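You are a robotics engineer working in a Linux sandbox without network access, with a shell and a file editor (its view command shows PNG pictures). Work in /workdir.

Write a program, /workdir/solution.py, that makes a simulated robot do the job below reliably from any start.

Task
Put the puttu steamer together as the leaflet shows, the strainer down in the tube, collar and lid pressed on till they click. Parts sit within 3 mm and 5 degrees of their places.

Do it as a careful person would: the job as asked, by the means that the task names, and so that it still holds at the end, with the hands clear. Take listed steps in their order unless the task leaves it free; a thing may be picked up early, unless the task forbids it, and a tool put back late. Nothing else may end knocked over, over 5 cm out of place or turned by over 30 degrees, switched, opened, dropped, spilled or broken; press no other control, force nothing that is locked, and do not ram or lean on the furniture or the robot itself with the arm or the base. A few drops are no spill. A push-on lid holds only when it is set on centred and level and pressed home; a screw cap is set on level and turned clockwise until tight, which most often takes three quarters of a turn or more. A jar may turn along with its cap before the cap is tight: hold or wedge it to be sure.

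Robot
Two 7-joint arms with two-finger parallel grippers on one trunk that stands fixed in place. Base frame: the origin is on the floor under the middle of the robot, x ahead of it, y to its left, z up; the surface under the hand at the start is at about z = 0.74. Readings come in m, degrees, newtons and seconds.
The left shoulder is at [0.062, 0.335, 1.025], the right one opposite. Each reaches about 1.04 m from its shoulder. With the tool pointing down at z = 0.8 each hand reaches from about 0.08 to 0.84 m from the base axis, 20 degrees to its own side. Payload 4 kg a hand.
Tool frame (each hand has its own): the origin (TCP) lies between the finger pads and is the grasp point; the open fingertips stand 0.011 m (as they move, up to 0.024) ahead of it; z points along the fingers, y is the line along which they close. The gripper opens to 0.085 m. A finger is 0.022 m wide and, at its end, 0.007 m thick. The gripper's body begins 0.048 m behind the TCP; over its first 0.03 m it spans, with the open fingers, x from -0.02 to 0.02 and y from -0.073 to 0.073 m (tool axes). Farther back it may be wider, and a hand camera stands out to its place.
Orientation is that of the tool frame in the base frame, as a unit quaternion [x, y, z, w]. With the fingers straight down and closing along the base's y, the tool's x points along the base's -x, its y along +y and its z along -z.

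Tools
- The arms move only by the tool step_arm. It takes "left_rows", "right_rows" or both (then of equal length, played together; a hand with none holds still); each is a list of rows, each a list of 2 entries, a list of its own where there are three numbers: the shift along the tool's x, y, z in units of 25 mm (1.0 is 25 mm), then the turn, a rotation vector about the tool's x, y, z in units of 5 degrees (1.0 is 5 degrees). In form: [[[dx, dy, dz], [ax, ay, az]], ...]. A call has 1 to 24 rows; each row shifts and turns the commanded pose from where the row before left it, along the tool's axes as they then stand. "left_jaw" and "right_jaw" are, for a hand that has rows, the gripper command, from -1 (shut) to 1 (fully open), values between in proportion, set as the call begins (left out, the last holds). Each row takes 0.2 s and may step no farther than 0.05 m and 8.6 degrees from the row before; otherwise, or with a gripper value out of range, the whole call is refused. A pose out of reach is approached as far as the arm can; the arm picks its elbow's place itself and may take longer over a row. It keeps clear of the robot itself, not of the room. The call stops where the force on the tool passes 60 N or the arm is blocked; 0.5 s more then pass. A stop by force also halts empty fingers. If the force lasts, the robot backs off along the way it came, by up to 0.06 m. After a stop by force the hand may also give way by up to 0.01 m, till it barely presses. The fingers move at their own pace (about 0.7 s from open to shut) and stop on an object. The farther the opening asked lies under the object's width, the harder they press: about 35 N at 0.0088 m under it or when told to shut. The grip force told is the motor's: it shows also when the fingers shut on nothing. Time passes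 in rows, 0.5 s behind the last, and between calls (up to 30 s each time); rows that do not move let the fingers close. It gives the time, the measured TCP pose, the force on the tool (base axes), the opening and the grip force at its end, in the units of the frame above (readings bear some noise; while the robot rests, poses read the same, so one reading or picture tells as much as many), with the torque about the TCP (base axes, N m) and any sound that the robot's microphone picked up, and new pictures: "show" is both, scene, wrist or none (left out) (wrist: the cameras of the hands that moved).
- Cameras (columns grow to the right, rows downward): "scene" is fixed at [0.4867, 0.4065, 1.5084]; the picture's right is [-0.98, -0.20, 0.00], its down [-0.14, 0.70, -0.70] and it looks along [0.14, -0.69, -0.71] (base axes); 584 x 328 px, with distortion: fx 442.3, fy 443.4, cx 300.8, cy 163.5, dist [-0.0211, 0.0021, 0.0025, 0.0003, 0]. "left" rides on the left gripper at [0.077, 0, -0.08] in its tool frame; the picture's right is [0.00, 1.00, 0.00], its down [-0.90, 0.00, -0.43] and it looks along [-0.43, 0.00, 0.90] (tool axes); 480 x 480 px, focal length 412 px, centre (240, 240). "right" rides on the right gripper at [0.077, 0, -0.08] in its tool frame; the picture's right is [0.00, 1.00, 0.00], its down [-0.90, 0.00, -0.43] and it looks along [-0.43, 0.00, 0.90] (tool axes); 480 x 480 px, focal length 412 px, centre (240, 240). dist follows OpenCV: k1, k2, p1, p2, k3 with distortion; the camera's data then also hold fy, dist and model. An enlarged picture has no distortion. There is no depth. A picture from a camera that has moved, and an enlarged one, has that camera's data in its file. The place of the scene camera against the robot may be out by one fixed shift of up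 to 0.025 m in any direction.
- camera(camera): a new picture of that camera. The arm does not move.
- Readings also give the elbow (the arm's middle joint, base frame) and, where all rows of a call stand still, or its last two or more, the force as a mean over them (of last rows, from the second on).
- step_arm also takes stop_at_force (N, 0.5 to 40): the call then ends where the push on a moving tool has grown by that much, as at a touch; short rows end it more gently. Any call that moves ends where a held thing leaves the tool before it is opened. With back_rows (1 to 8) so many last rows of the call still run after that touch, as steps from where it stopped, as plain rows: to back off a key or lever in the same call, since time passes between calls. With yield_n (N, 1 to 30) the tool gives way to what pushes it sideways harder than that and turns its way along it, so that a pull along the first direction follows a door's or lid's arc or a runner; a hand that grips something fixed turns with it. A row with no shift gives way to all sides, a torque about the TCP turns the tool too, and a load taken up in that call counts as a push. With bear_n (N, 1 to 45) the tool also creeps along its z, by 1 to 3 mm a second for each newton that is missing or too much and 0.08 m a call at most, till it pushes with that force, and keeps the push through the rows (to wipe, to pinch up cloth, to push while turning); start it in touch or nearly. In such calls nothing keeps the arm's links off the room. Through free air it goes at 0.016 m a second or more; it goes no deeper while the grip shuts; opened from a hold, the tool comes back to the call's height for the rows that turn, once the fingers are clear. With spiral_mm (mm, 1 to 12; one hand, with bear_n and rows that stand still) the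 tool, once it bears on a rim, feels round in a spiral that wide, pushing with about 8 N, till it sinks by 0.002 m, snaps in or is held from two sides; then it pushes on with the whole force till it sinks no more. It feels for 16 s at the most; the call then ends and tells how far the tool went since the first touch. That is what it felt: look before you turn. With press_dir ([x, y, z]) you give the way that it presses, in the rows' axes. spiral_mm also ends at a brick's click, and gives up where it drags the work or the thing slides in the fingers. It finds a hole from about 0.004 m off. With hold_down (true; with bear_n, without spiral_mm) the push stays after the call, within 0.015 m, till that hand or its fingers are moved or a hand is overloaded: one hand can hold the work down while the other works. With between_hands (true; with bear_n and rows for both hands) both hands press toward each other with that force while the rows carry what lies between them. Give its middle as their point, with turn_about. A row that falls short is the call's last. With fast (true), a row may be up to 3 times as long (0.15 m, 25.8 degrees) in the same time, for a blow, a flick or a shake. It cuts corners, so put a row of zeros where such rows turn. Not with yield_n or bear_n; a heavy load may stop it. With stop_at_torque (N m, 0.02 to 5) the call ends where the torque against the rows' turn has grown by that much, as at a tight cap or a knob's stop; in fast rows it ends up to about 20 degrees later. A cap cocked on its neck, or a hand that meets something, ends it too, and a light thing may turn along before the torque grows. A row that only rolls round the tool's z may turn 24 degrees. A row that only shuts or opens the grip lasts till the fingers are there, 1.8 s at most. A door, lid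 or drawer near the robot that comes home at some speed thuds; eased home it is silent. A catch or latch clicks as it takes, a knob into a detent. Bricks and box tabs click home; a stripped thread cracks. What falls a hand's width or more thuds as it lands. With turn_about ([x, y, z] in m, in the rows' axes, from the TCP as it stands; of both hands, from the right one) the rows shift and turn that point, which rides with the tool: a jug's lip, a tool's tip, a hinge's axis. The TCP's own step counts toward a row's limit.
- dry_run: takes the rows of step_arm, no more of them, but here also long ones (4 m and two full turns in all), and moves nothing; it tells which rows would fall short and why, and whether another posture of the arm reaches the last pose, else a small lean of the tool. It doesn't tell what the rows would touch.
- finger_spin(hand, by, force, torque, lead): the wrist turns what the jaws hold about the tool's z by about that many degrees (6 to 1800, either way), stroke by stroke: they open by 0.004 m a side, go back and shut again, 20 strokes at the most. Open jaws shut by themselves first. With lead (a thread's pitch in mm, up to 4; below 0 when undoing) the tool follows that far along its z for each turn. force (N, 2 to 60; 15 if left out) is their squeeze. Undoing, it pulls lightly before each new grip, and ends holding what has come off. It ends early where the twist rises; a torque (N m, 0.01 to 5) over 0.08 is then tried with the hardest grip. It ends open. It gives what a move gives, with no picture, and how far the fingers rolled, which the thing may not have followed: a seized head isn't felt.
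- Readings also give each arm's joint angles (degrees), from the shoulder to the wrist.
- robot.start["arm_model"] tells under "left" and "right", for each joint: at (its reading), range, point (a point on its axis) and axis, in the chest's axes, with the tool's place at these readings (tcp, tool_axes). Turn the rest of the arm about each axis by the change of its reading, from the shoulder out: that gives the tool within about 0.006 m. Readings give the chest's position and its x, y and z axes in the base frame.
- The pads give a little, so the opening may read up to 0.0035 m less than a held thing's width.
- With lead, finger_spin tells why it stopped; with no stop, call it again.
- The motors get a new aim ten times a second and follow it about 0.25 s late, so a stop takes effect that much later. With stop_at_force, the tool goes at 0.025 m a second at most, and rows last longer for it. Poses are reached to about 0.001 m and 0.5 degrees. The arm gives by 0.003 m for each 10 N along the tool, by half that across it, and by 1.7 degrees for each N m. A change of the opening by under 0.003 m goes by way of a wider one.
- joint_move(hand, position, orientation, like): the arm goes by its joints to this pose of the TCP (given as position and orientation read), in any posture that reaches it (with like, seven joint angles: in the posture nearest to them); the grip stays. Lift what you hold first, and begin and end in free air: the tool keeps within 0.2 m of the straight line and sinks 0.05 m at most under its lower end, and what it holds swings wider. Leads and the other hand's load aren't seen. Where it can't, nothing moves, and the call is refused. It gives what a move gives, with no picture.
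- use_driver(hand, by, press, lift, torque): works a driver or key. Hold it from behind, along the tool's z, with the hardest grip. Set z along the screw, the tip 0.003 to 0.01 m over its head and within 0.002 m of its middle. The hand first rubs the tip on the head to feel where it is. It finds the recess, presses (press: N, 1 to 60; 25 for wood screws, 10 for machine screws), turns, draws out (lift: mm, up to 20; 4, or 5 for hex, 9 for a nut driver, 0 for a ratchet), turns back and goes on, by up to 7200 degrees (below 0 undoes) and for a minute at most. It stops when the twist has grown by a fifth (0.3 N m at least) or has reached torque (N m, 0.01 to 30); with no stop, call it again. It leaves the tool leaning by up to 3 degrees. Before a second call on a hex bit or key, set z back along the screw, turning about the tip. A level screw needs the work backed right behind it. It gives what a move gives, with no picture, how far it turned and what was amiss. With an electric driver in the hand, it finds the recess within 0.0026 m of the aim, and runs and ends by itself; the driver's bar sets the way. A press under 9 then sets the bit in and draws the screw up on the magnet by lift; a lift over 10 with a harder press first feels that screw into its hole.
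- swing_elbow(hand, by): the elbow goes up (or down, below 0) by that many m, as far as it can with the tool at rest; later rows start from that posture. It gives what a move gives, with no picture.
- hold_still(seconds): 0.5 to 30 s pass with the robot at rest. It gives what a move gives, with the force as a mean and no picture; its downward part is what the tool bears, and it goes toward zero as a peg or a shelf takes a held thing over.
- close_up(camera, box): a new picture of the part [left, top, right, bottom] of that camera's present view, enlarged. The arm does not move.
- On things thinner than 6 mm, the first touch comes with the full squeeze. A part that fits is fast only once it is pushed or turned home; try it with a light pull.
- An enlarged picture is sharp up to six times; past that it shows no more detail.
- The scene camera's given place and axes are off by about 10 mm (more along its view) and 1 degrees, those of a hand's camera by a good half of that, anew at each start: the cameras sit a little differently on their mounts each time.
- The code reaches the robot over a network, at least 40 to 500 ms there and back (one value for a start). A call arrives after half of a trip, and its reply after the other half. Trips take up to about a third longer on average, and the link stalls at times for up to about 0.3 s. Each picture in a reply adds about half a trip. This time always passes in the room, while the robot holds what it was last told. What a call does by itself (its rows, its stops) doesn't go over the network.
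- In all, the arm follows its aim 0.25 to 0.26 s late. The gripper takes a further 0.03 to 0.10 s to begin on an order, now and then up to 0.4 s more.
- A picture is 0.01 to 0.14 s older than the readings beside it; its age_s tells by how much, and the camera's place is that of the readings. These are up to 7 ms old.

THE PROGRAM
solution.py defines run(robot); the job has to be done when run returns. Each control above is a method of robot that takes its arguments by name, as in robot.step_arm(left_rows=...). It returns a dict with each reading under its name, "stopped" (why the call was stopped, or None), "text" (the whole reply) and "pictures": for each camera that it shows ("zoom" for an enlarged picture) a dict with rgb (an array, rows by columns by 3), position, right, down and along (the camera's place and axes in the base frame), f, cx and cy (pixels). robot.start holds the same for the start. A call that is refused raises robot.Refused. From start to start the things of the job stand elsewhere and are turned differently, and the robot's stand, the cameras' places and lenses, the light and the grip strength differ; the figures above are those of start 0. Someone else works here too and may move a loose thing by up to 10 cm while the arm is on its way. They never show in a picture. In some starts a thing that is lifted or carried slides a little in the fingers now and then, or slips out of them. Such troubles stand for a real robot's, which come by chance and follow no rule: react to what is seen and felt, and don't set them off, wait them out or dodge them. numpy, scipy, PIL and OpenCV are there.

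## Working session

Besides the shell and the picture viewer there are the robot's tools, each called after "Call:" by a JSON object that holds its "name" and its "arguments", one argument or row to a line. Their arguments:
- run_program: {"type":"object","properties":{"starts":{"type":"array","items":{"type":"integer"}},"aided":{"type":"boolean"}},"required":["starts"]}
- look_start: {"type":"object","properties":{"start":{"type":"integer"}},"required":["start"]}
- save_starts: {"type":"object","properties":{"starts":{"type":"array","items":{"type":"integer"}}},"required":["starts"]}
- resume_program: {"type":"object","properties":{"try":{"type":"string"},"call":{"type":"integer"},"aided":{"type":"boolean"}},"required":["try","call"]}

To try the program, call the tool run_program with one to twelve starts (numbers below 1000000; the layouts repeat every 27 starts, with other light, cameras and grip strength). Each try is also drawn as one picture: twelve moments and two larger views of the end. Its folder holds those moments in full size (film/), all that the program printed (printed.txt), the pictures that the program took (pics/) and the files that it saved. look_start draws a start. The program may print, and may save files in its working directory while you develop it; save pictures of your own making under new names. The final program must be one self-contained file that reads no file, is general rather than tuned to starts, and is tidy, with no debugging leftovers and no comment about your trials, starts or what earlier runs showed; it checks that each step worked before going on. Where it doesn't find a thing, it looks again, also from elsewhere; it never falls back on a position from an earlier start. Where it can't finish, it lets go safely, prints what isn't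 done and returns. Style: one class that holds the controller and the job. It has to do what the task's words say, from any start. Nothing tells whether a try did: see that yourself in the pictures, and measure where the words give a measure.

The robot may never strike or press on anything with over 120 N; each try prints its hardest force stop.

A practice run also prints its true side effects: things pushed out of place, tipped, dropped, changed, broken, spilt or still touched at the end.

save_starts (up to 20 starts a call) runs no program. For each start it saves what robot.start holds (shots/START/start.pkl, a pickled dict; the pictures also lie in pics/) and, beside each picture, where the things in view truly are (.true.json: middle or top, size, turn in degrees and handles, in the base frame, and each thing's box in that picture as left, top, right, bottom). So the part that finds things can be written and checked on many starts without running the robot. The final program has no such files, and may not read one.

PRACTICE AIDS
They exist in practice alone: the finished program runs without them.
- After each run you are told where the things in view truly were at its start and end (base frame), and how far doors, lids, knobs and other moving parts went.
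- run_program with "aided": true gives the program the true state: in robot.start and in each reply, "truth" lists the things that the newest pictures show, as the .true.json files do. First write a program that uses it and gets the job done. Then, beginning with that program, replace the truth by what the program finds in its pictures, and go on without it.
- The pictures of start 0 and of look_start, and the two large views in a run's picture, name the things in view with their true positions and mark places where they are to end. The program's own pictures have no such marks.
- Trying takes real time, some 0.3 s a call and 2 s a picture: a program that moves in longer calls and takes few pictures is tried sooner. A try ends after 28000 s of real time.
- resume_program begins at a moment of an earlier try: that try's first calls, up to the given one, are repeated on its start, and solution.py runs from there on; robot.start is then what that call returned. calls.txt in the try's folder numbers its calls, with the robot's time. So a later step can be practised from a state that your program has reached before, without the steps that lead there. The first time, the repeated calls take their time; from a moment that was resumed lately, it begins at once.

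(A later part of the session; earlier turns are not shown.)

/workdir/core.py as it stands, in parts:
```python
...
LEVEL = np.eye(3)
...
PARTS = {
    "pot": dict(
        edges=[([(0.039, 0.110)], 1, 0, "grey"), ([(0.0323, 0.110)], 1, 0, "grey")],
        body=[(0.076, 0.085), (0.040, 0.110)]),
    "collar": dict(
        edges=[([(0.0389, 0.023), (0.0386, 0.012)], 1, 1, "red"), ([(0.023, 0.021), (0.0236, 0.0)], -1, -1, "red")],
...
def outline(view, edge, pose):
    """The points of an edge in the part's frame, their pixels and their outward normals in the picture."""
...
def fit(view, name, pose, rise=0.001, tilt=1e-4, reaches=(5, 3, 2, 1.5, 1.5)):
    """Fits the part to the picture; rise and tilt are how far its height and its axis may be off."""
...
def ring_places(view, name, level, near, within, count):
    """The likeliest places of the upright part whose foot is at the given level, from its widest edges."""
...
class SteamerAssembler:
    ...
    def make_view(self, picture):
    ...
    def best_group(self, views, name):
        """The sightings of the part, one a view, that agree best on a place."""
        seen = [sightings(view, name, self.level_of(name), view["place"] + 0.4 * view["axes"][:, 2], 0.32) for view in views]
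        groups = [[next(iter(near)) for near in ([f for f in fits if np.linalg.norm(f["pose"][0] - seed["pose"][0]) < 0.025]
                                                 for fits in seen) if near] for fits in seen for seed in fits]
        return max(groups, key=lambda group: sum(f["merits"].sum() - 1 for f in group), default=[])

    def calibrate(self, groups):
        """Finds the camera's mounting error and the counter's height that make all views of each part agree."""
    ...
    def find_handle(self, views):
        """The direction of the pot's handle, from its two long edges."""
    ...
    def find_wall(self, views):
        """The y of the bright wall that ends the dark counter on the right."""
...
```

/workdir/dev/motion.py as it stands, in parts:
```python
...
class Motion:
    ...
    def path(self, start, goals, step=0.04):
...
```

```bash
cd /workdir; cut -c1-260 runs/007_start0/dev.txt | grep -v '^  File\|^    [a-z_]*(\|~~~' | head -130
```

```text
[1] t=2.1 step_arm {'left_rows': 7} p=[ 497.6 -345.5 1042.8] F=[-0.5, 0.5, 0.7] w=85.3 
[2] t=7.6 step_arm {'right_rows': 24} p=[ 496.2 -249.5 1097.9] F=[-0.3, -0.9, 0.3] w=85.3 
[3] t=8.4 step_arm {'right_rows': 1} p=[ 501.1 -250.1 1100.3] F=[-0.8, -0.2, -0.4] w=85.3 
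[4] t=9.4 joint_move {'position': [0.5, -0.25, 1.1]} p=[ 500.  -250.3 1100.4] F=[0.4, -0.7, -0.2] w=85.3 
[5] t=10.7 step_arm {'right_rows': 3} p=[ 500.5 -278.8 1097.9] F=[-0.6, 0.2, 0.1] w=85.3 
[6] t=13.2 step_arm {'right_rows': 9} p=[ 560.4  -78.8 1104.3] F=[0.3, 0.2, 0.2] w=85.3 
[7] t=16.7 step_arm {'right_rows': 14} p=[ 639.  -302.3 1079.6] F=[0.1, -0.8, 1.0] w=85.3 
[8] t=19.2 step_arm {'right_rows': 9} p=[ 452.2 -151.5 1081.8] F=[-0.8, -0.4, 0.8] w=85.3 
     survey mount [-4.1 -2.5  3.2] [-0.09, -0.13, -0.12] counter 0.7404 wall -0.486 handle -42
        pot foot [ 624.9 -172.7  740.4] tilt 0.0 | err [-0.7  2.4  0.4] true tilt 0 (t=19.2)
        collar foot [ 608.8 -410.3  740.4] tilt 0.0 | err [-0.2  0.7  0.4] true tilt 0 (t=19.2)
        tube foot [701.  -34.4 740.4] tilt 0.0 | err [ 0.  -0.4  0.9] true tilt 0 (t=19.2)
        strainer foot [553.7 -21.1 740.4] tilt 0.0 | err [0.7 0.9 0.4] true tilt 0 (t=19.2)
        lid foot [ 777.  -358.9  740.4] tilt 0.0 | err [0.  1.1 0.9] true tilt 0 (t=19.2) (5.9s)
     plan collar heading -60 lean 25 set 41 
[9] t=29.4 step_arm {'right_rows': 18, 'right_jaw': 1.0} p=[ 607.1 -409.1  836.5] F=[0.2, -0.1, 0.4] w=85.3 
     travel True q=[ 34.  48.  49.  99. -24.  34. -41.] elbow y -0.1643 
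     locate collar off 1.3 foot [ 607.4 -410.2  739.2] tilt 0.0 | err [-1.6  0.8 -0.8] true tilt 0 (t=29.4) 
[10] t=31.1 step_arm {'right_rows': 4} p=[ 607.1 -408.7  790.2] F=[0.7, 0.0, -0.2] w=85.3 
     locate collar off 0.0 foot [ 607.4 -410.2  739. ] tilt 0.0 | err [-1.6  0.8 -1. ] true tilt 0 (t=31.1) 
[11] t=32.7 step_arm {'right_rows': 3} p=[ 605.8 -405.7  784.3] F=[-1.2, -0.1, -0.4] w=85.3 
     locate collar off 0.1 foot [ 607.3 -410.3  738.9] tilt 0.0 | err [-1.7  0.7 -1.1] true tilt 0 (t=32.7) 
[12] t=34.0 step_arm {'right_rows': 3} p=[ 605.9 -407.1  784.8] F=[0.3, -0.4, 0.5] w=85.3 
     locate collar off 0.3 foot [ 607.3 -410.   738.8] tilt 0.0 | err [-1.7  1.  -1.2] true tilt 0 (t=34.0) 
[13] t=36.2 step_arm {'right_rows': 7, 'stop_at_force': 5} p=[ 603.8 -407.1  765.9] F=[0.0, -0.6, -0.2] w=85.3 
[14] t=37.8 step_arm {'right_rows': 3, 'right_jaw': -1.0} p=[ 603.7 -407.   766.4] F=[-0.4, -0.5, -0.2] w=76.3 
     check_hold True in hand [-6.8  0.5 25.6] foot [ 605.6 -410.7  738.7] tilt 0.8 | err [-1.3  1.1 -1.3] true tilt 0 (t=37.8) merits [0.9599999785423279, 0.8299999833106995] shown [0.51, 1.0] 
[15] t=39.7 step_arm {'right_rows': 6} p=[ 604.2 -408.5  795.1] F=[0.4, -0.1, -1.2] w=76.3 
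     check_hold True in hand [-7.   0.5 25.6] foot [ 605.8 -412.1  767.4] tilt 1.2 | err [-1.1  1.7 -1.6] true tilt 0 (t=39.7) merits [0.9700000286102295, 0.949999988079071] shown [0.51, 1.0] 
[16] t=44.2 step_arm {'right_rows': 19} p=[ 564.9 -223.8  909. ] F=[0.6, -0.3, -0.5] w=76.3 
     travel True q=[ -8.  26. -14. 109. -22.  27.  55.] elbow y -0.3598 
     check_hold True in hand [-7.   0.5 25.9] foot [ 568.3 -220.2  881.2] tilt 0.3 | err [-1.6 -0.2 -1.8] true tilt 1 (t=44.2) merits [0.9800000190734863, 0.9700000286102295] shown [0.51, 1.0] 
     locate pot off 1.5 foot [ 624.  -173.9  740.1] tilt 0.0 | err [-1.6  1.2  0.1] true tilt 0 (t=44.2) 
[17] t=46.2 step_arm {'right_rows': 6} p=[ 621.4 -177.2  896.7] F=[-0.2, 0.1, -0.2] w=76.3 
     check_hold True in hand [-7.2  0.5 25.9] foot [ 625.3 -173.6  868.9] tilt 0.5 | err [-0.8 -0.6 -2.1] true tilt 1 (t=46.2) merits [0.9900000095367432, 0.9599999785423279] shown [0.51, 1.0] 
[18] t=47.8 step_arm {'right_rows': 4} p=[ 620.3 -177.1  882.8] F=[0.1, -0.5, -0.5] w=76.3 
     check_hold True in hand [-7.4  0.5 26. ] foot [ 623.8 -173.3  854.7] tilt 0.5 | err [-1.1 -0.3 -2.3] true tilt 1 (t=47.8) merits [0.9900000095367432, 0.9599999785423279] shown [0.51, 1.0] 
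[19] t=49.1 step_arm {'right_rows': 3} p=[ 620.6 -178.6  883.6] F=[-0.2, 0.3, -0.6] w=76.3 
     check_hold True in hand [-7.3  0.5 25.9] foot [ 624.5 -174.9  855.4] tilt 0.5 | err [-0.5 -1.  -1.6] true tilt 2 (t=49.1) merits [0.9900000095367432, 0.9599999785423279] shown [0.51, 1.0] 
[20] t=50.5 step_arm {'right_rows': 3} p=[ 620.1 -176.3  882.3] F=[-0.5, 0.6, 0.1] w=76.3 
     check_hold True in hand [-7.4  0.5 26. ] foot [ 623.8 -172.7  854.1] tilt 0.5 | err [-1.2 -0.6 -1.9] true tilt 1 (t=50.5) merits [0.9900000095367432, 0.9599999785423279] shown [0.51, 1.0] 
[21] t=51.8 step_arm {'right_rows': 3} p=[ 620.4 -178.5  884. ] F=[-0.5, 0.0, -0.1] w=76.3 
[22] t=53.8 step_arm {'right_rows': 10, 'stop_at_force': 4} p=[ 620.2 -177.2  871.8] F=[0.3, -1.1, -0.5] w=76.3 STOP stopped in row 7 (right hand): the force on the tool changed by as much as was asked; the commanded pose now lies on the row's line, as far alo
     check_hold True in hand [-7.4  0.5 26. ] foot [ 624.1 -173.3  843.7] tilt 0.2 | err [-0.8 -0.3 -2.3] true tilt 1 (t=53.8) merits [0.9900000095367432, 0.9599999785423279] shown [0.51, 1.0] 
[23] t=56.6 step_arm {'right_rows': 10, 'bear_n': 25, 'press_dir': [-0.44, 0.0, 0.9]} p=[ 621.6 -176.6  862.9] F=[-8.8, -2.7, 24.0] w=76.9  heard: snap
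     check_hold True in hand [-7.3  0.5 24.1] foot [ 625.  -173.3  836.4] tilt 1.3 | err [-0.7 -1.2 -1.6] true tilt 0 (t=56.6) merits [0.9900000095367432, 0.9599999785423279] shown [0.49, 1.0] 
[24] t=59.0 step_arm {'right_rows': 3, 'right_jaw': 1.0} p=[ 621.3 -176.5  862.9] F=[0.5, -0.1, 0.4] w=85.1 
[25] t=61.1 step_arm {'right_rows': 7} p=[ 621.8 -178.2  886.9] F=[0.5, 1.1, 0.7] w=85.1 
     plan tube heading 0 lean 10 set 16 
[26] t=64.9 step_arm {'right_rows': 12, 'right_jaw': 0.88} p=[699.6 -34.8 973.7] F=[-0.2, -0.2, 0.5] w=80.2 
     travel True q=[ 34.  55.  28.  34. -19.  84. -19.] elbow y -0.1423 
     locate tube off 0.6 foot [700.5 -34.1 739.8] tilt 0.0 | err [-0.5 -0.1  0.3] true tilt 0 (t=64.9) 
[27] t=66.7 step_arm {'right_rows': 4} p=[699.4 -32.7 928.6] F=[-0.2, -0.6, 0.7] w=80.2 
     locate tube off 0.4 foot [700.1 -34.1 739.5] tilt 0.0 | err [-0.9 -0.1  0. ] true tilt 0 (t=66.7) 
[28] t=68.3 step_arm {'right_rows': 3} p=[698.8 -33.3 922.3] F=[0.0, -0.3, -1.2] w=80.2 
     locate tube off 0.2 foot [700.3 -34.2 739.5] tilt 0.0 | err [-0.7 -0.2  0. ] true tilt 0 (t=68.3) 
[29] t=69.7 step_arm {'right_rows': 3} p=[698.8 -35.3 922.4] F=[-0.1, 0.0, 0.9] w=80.2 
     locate tube off 0.3 foot [700.  -34.1 739.6] tilt 0.0 | err [-1.  -0.1  0.1] true tilt 0 (t=69.7) 
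[30] t=72.5 step_arm {'right_rows': 10, 'stop_at_force': 5} p=[700.4 -35.1 891.9] F=[-0.4, 0.1, 0.5] w=80.2 
[31] t=74.2 step_arm {'right_rows': 3, 'right_jaw': -1.0} p=[699.7 -35.  892.8] F=[-0.4, 0.9, 2.1] w=57.5 
     check_hold True in hand [-25.8  -0.7 149.2] foot [700.5 -32.8 739.8] tilt 0.7 | err [-0.9  0.2 -0.7] true tilt 0 (t=74.2) merits [0.9300000071525574, 0.9599999785423279] shown [0.41, 0.48] 
[32] t=76.1 step_arm {'right_rows': 6} p=[700.2 -35.2 921.1] F=[0.1, -0.2, -1.6] w=57.5 
     check_hold True in hand [-26.9   0.1 149.2] foot [699.6 -34.7 767.8] tilt 0.2 | err [-1.3  0.  -0.7] true tilt 0 (t=76.1) merits [0.8100000023841858, 0.8899999856948853] shown [0.41, 0.47] 
[33] t=79.8 step_arm {'right_rows': 14} p=[ 554.1 -194.7 1047.5] F=[0.5, 0.5, -1.2] w=57.5 
     travel True q=[ 32.  22.  25.  82. -11.  69.  10.] elbow y -0.2509 
     check_hold True in hand [-26.4  -0.6 149.2] foot [ 553.9 -193.9  894.6] tilt 0.3 | err [-1.1 -0.3  0.1] true tilt 0 (t=79.8) merits [0.7699999809265137, 0.46000000834465027] shown [0.41, 0.47] 
     locate collar off 2.6 foot [ 625.7 -172.   837.5] tilt 0.0 | err [-0.3 -0.  -0.5] true tilt 0 (t=79.8) 
[34] t=81.8 step_arm {'right_rows': 6} p=[ 626.3 -169.3 1033.7] F=[-0.9, -0.4, -1.5] w=57.5 
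     check_hold True in hand [-25.6  -0.1 149.2] foot [ 626.8 -170.2  880.7] tilt 0.4 | err [-0.5  0.2  0.2] true tilt 1 (t=81.8) merits [0.8899999856948853, 0.550000011920929] shown [0.41, 0.47] 
[35] t=83.4 step_arm {'right_rows': 4} p=[ 625.7 -170.8 1018.2] F=[-0.1, -0.7, -1.3] w=57.5 
     check_hold True in hand [-25.7  -0.1 149.2] foot [ 625.8 -170.4  865.2] tilt 0.2 | err [-0.4  0.4 -0.3] true tilt 0 (t=83.4) merits [0.8799999952316284, 0.5299999713897705] shown [0.41, 0.47] 
[36] t=84.8 step_arm {'right_rows': 3} p=[ 625.6 -173.3 1020. ] F=[0.6, -0.2, -1.1] w=57.5 
     check_hold True in hand [-25.5  -0.1 149.2] foot [ 626.3 -172.9  866.8] tilt 0.3 | err [ 0.  -0.1 -0.7] true tilt 0 (t=84.8) merits [0.8899999856948853, 0.5199999809265137] shown [0.41, 0.47] 
[37] t=86.1 step_arm {'right_rows': 3} p=[ 625.7 -172.3 1019.4] F=[0.4, 1.0, -1.3] w=57.5 
     check_hold True in hand [-25.1   0.  149.2] foot [ 625.2 -172.   866.4] tilt 0.2 | err [-0.6 -0.1 -0.1] true tilt 1 (t=86.1) merits [0.8799999952316284, 0.5299999713897705] shown [0.41, 0.48] 
[38] t=87.4 step_arm {'right_rows': 3} p=[ 625.7 -172.3 1019.4] F=[-1.2, 0.0, -1.4] w=57.5 
[39] t=90.3 step_arm {'right_rows': 12, 'stop_at_force': 4} p=[ 625.5 -172.5  997.1] F=[-0.9, 2.3, 0.1] w=57.5 STOP stopped in row 11 (right hand): the force on the tool changed by as much as was asked; the commanded pose now lies on the row's line, as far alo
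     check_hold True in hand [-25.6  -0.1 149.2] foot [ 626.2 -172.7  843.8] tilt 0.2 | err [-1.1  0.4 -0.7] true tilt 0 (t=90.3) merits [0.9100000262260437, 0.44999998807907104] shown [0.41, 0.47] 
[40] t=91.8 step_arm {'right_rows': 3, 'right_jaw': 0.65} p=[ 625.5 -172.5  997.1] F=[-0.4, 0.4, 0.3] w=70.7 
[41] t=93.8 step_arm {'right_rows': 6} p=[ 625.5 -173.6 1036.1] F=[-0.1, 0.1, 0.3] w=70.7 
     plan strainer heading 0 lean 10 set 16 
[42] t=97.4 step_arm {'right_rows': 11, 'right_jaw': 0.06} p=[550.8 -21.8 947.9] F=[0.2, 0.7, 1.3] w=44.7 
     travel True q=[ 51.  37.  28.  77. -13.  62. -24.] elbow y -0.1344 
     locate strainer off 0.4 foot [553.3 -21.  740.6] tilt 0.0 | err [0.3 1.  0.6] true tilt 0 (t=97.4) 
[43] t=99.1 step_arm {'right_rows': 4} p=[551.7 -21.  898.2] F=[-0.5, 0.9, -0.7] w=44.7 
     locate strainer off 0.6 foot [552.7 -21.1 739.9] tilt 0.0 | err [-0.3  0.9 -0.1] true tilt 0 (t=99.1) 
[44] t=100.7 step_arm {'right_rows': 3} p=[550.  -21.6 896.7] F=[-0.3, 0.1, -0.4] w=44.7 
     locate strainer off 0.1 foot [552.5 -21.2 740.1] tilt 0.0 | err [-0.5  0.8  0.1] true tilt 0 (t=100.7) 
[45] t=103.0 step_arm {'right_rows': 8, 'stop_at_force': 5} p=[548.3 -23.4 876.1] F=[-0.6, 0.7, -0.3] w=44.7 
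[46] t=104.7 step_arm {'right_rows': 3, 'right_jaw': -1.0} p=[548.8 -23.9 876.5] F=[0.0, -0.4, 0.4] w=13.5 
     check_hold True in hand [-19.3  -1.5 133.3] foot [552.8 -21.  740.1] tilt 1.2 | err [-1.3  0.7  0. ] true tilt 1 (t=104.7) merits [0.9599999785423279, 0.47999998927116394] shown [1.0, 0.47] 
[47] t=106.7 step_arm {'right_rows': 6} p=[547.9 -22.  905.8] F=[0.0, 0.5, -0.2] w=13.5 
     check_hold True in hand [-19.1  -1.4 133. ] foot [552.  -19.2 769.8] tilt 1.3 | err [-1.1  0.5 -0.2] true tilt 1 (t=106.7) merits [0.9599999785423279, 0.550000011920929] shown [1.0, 0.47] 
[48] t=110.4 step_arm {'right_rows': 15} p=[ 556.1 -191.1 1165.5] F=[0.9, -0.2, -1.2] w=13.5 
     travel True q=[ 32.  22.  28.  60. -10.  91.   8.] elbow y -0.2487 
     check_hold True in hand [-19.2  -1.4 133.3] foot [ 560.  -190.9 1029.4] tilt 0.3 | err [-1.2  0.4 -0.6] true tilt 0 (t=110.4) merits [0.9599999785423279, 0.5600000023841858] shown [1.0, 0.47] 
     locate tube off 0.8 foot [ 625.8 -172.8  843.9] tilt 0.0 | err [-0.2  0.2 -0.6] true tilt 0 (t=110.4) 
[49] t=112.4 step_arm {'right_rows': 6} p=[ 620.9 -173.5 1154.1] F=[0.4, 0.4, 0.3] w=13.5 
     check_hold True in hand [-19.4  -1.4 133.6] foot [ 623.6 -172.3 1017.6] tilt 0.3 | err [-1.2  0.4 -0.5] true tilt 0 (t=112.4) merits [0.8799999952316284, 0.5] shown [1.0, 0.47] 
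[50] t=114.0 step_arm {'right_rows': 4} p=[ 622.3 -175.  1140. ] F=[-0.2, -0.1, -0.4] w=13.5 
     check_hold True in hand [-19.4  -1.4 133.4] foot [ 626.5 -174.6 1003.7] tilt 0.4 | err [-0.9 -0.4 -0.3] true tilt 0 (t=114.0) merits [0.9300000071525574, 0.49000000953674316] shown [1.0, 0.47] 
[51] t=115.3 step_arm {'right_rows': 3} p=[ 622.2 -174.1 1140.8] F=[0.0, 0.5, -0.3] w=13.5 
     check_hold True in hand [-19.4  -1.4 133.4] foot [ 624.9 -172.7 1004.3] tilt 0.4 | err [-0.7  0.  -0.7] true tilt 0 (t=115.3) merits [0.9399999976158142, 0.5099999904632568] shown [1.0, 0.47] 
[52] t=116.7 step_arm {'right_rows': 3} p=[ 623.  -172.7 1139.7] F=[-0.8, 0.2, -0.9] w=13.5 
[53] t=122.2 step_arm {'right_rows': 24, 'stop_at_force': 4} p=[ 622.3 -174.7 1068.9] F=[-0.4, 0.8, -1.2] w=13.5 
[54] t=127.8 step_arm {'right_rows': 24, 'stop_at_force': 4} p=[ 623.3 -176.  1002. ] F=[0.2, 1.2, 1.2] w=13.5 STOP stopped in row 24 (right hand): the force on the tool changed by as much as was asked; the commanded pose now lies on the row's line, as far alo
[55] t=128.6 step_arm {'right_rows': 1} p=[ 623.3 -176.2 1002.3] F=[-0.4, 2.6, -0.3] w=13.5 
     check_hold True in hand [-18.3  -0.7 132.9] foot [ 629.  -175.4  866.9] tilt 0.9 | err [ 1.  -0.3 -0.1] true tilt 1 (t=128.6) merits [0.11999999731779099, 0.3499999940395355] shown [1.0, 0.44] 
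[56] t=130.1 step_arm {'right_rows': 3, 'right_jaw': -0.53} p=[ 623.4 -176.5 1002.3] F=[0.0, 1.1, 0.1] w=19.4 
[57] t=132.2 step_arm {'right_rows': 7} p=[ 623.4 -176.4 1043.9] F=[-0.9, 0.8, -0.1] w=19.4 
     plan lid heading 60 lean 10 set 16 
[58] t=136.4 step_arm {'right_rows': 13, 'right_jaw': 0.18} p=[ 774.4 -364.3  863.6] F=[-0.3, -0.4, 0.0] w=50.8 
     travel True q=[ -4.  64.  13.  32. -21.  80.  72.] elbow y -0.3585 
     locate lid off 1.1 foot [ 776.6 -359.9  740.4] tilt 0.0 | err [-0.4  0.1  0.9] true tilt 0 (t=136.4) 
[59] t=138.2 step_arm {'right_rows': 4} p=[ 776.3 -362.7  816.4] F=[-0.7, -0.8, -0.3] w=50.8 
     locate lid None 
     plan lid heading 60 lean 10 set 16 
[60] t=141.0 step_arm {'right_rows': 6, 'right_jaw': 0.18} p=[ 775.8 -362.1  863. ] F=[0.7, -0.3, -0.7] w=50.8 
     travel True q=[ -4.  65.  12.  31. -20.  81.  71.] elbow y -0.3595 
     locate lid off 0.2 foot [ 776.7 -360.1  740. ] tilt 0.0 | err [-0.3 -0.1  0.5] true tilt 0 (t=141.0) 
[61] t=143.0 step_arm {'right_rows': 4} p=[ 774.8 -363.5  815.4] F=[-0.6, 0.1, 0.0] w=50.8 
     locate lid None 
     plan lid heading 60 lean 10 set 16 
[62] t=145.5 step_arm {'right_rows': 6, 'right_jaw': 0.18} p=[ 774.8 -364.   864.1] F=[0.2, 0.7, 0.4] w=50.8 
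     travel True q=[ -4.  64.  11.  32. -19.  80.  71.] elbow y -0.3622 
     locate lid off 1.3 foot [ 775.9 -361.2  740.5] tilt 0.0 | err [-1.1 -1.2  1. ] true tilt 0 (t=145.5) 
[63] t=147.5 step_arm {'right_rows': 4} p=[ 775.1 -363.1  816.1] F=[-0.3, -0.7, 0.0] w=50.8 
     locate lid off 59.4 foot [ 761.6 -303.5  739.9] tilt 0.0 | err [-2.4 -0.5  0.4] true tilt 0 (t=147.5) 
     plan lid none 
Traceback (most recent call last):
```

```bash
cd /workdir; cat > dev/off.py <<'E'
import sys,pickle,importlib.util,numpy as np,cv2
from PIL import Image
sys.path.insert(0,'/workdir')
import core
from core import *
np.set_printoptions(precision=2,suppress=True,linewidth=170)
class Rb: pass
def load(run):
    L=pickle.load(open(f'/workdir/runs/{run}/log.pkl','rb')); r=Rb(); r.start=L[0]['reply']; s=SteamerAssembler(r)
    return L,s
def view(s,L,i):
    s.now=L[i]['reply']; s.view=s.make_view(L[i]['reply']['pictures']['right']); return s.view
def surveyed(run):
    L,s=load(run); idx=[i for i,l in enumerate(L) if i and l['pic'] is not None][:4]
    V=[view(s,L,i) for i in idx]; G={n:s.best_group(V,n) for n in PARTS}; s.calibrate([g for g in G.values() if g]); s.handle,s.wall=s.find_handle(V),s.find_wall(V)
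    return L,s
def draw(v,fits=(),k=2,gamma=0.75):
    im=(255*(v['rgb']/255).clip(0,1)**gamma).astype(np.uint8); im[v['free']==0]//=np.array([1,1,2],np.uint8)
    im=cv2.resize(im,None,fx=k,fy=k,interpolation=cv2.INTER_CUBIC)
    for name,pose in fits:
        for e in PARTS[name]['edges']:
            for u in outline(v,e,pose)[1]: cv2.circle(im,tuple(((u+.5)*k).astype(int).tolist()),1,(0,255,0),-1)
    return im
def save(ims,cols=4):
    ims=list(ims)
    while len(ims)%cols and len(ims)>cols: ims.append(ims[0]*0)
    Image.fromarray(np.vstack([np.hstack(ims[i:i+cols]) for i in range(0,len(ims),cols)])).save('/workdir/dev/v.png')
E
cat > dev/t6.py <<'E'
from off import *
L,s=surveyed('007_start0')
for i in (22,23,24,25): print(i,L[i]['reply']['stopped'],[l for l in L[i]['reply']['text'].split('\n') if not l.startswith(('left','chest','right_j','right_e','right_o','truth'))][:12])
ims=[]
for i,c in ((59,(0.777,-0.36)),(63,(0.764,-0.303))):
    v=view(s,L,i)
    for p in ring_places(v,'lid',s.counter,np.array(c),0.03,3):
        f=fit(v,'lid',(p,LEVEL)); print(i,p*1000,f['pose'][0]*1000,f['merits'],f['shown'])
    f=fit(v,'lid',(np.array([*c,.74]),LEVEL),reaches=(12,8,5,3,2)); print(f['pose'][0]*1000,f['merits'])
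    ims.append(draw(v,[('lid',f['pose'])])[200:900,130:830])
save(ims)
E
cd dev; python3 t6.py
```

```text
22 stopped in row 7 (right hand): the force on the tool changed by as much as was asked; the commanded pose now lies on the row's line, as far along as the tool got ['t: 53.8', 'right_position: [0.6202, -0.1772, 0.8718]', 'right_force: [0.3, -1.1, -0.5]', 'right_moment: [0.01, 0.0, 0.01]', 'right_width: 0.0763', 'right_finger_force: 34.5', "right joints allow a turn about the tool's z of: [260.0, -200.0]", "stopped in row 7 (right hand): the force on the tool changed by as much as was asked; the commanded pose now lies on the row's line, as far along as the tool got"]
23 None ['t: 56.6', 'right_position: [0.6216, -0.1766, 0.8629]', 'right_force: [-8.8, -2.7, 24.0]', 'right_mean force: [-5.9, -2.45, 18.07]', 'right_moment: [-0.04, 0.05, -0.06]', 'right_width: 0.0769', 'right_finger_force: 35.1', "right joints allow a turn about the tool's z of: [270.0, -200.0]", 'heard: snap']
24 None ['t: 59.0', 'right_position: [0.6213, -0.1765, 0.8629]', 'right_force: [0.5, -0.1, 0.4]', 'right_mean force: [-0.22, -0.06, -0.08]', 'right_moment: [-0.01, -0.01, -0.01]', 'right_width: 0.0851', 'right_finger_force: 0.0', "right joints allow a turn about the tool's z of: [260.0, -200.0]"]
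25 None ['t: 61.1', 'right_position: [0.6218, -0.1782, 0.8869]', 'right_force: [0.5, 1.1, 0.7]', 'right_mean force: [-0.03, -0.21, 0.15]', 'right_moment: [-0.01, 0.02, 0.01]', 'right_width: 0.0851', 'right_finger_force: 0.0', "right joints allow a turn about the tool's z of: [260.0, -200.0]"]
59 [ 775.5  -363.    740.41] [ 775.45 -364.16  739.88] [0.62 0.29] [1. 1.]
59 [ 779.5  -358.5   740.41] [ 778.93 -359.44  739.86] [0.49 0.39] [1. 1.]
59 [ 772.   -354.5   740.41] [ 771.88 -354.7   740.34] [0.2  0.03] [0.91 1.  ]
[ 776.47 -360.35  739.47] [0.91 0.96]
63 [ 761.5  -303.5   740.41] [ 761.74 -303.57  739.83] [0.69 0.6 ] [1. 1.]
63 [ 766.   -307.5   740.41] [ 765.54 -307.53  740.36] [0.34 0.25] [1. 1.]
63 [ 767.5  -301.5   740.41] [ 767.06 -302.03  740.57] [ 0.35 -0.24] [1. 1.]
[ 762.99 -303.6   738.99] [0.9  0.72]
```

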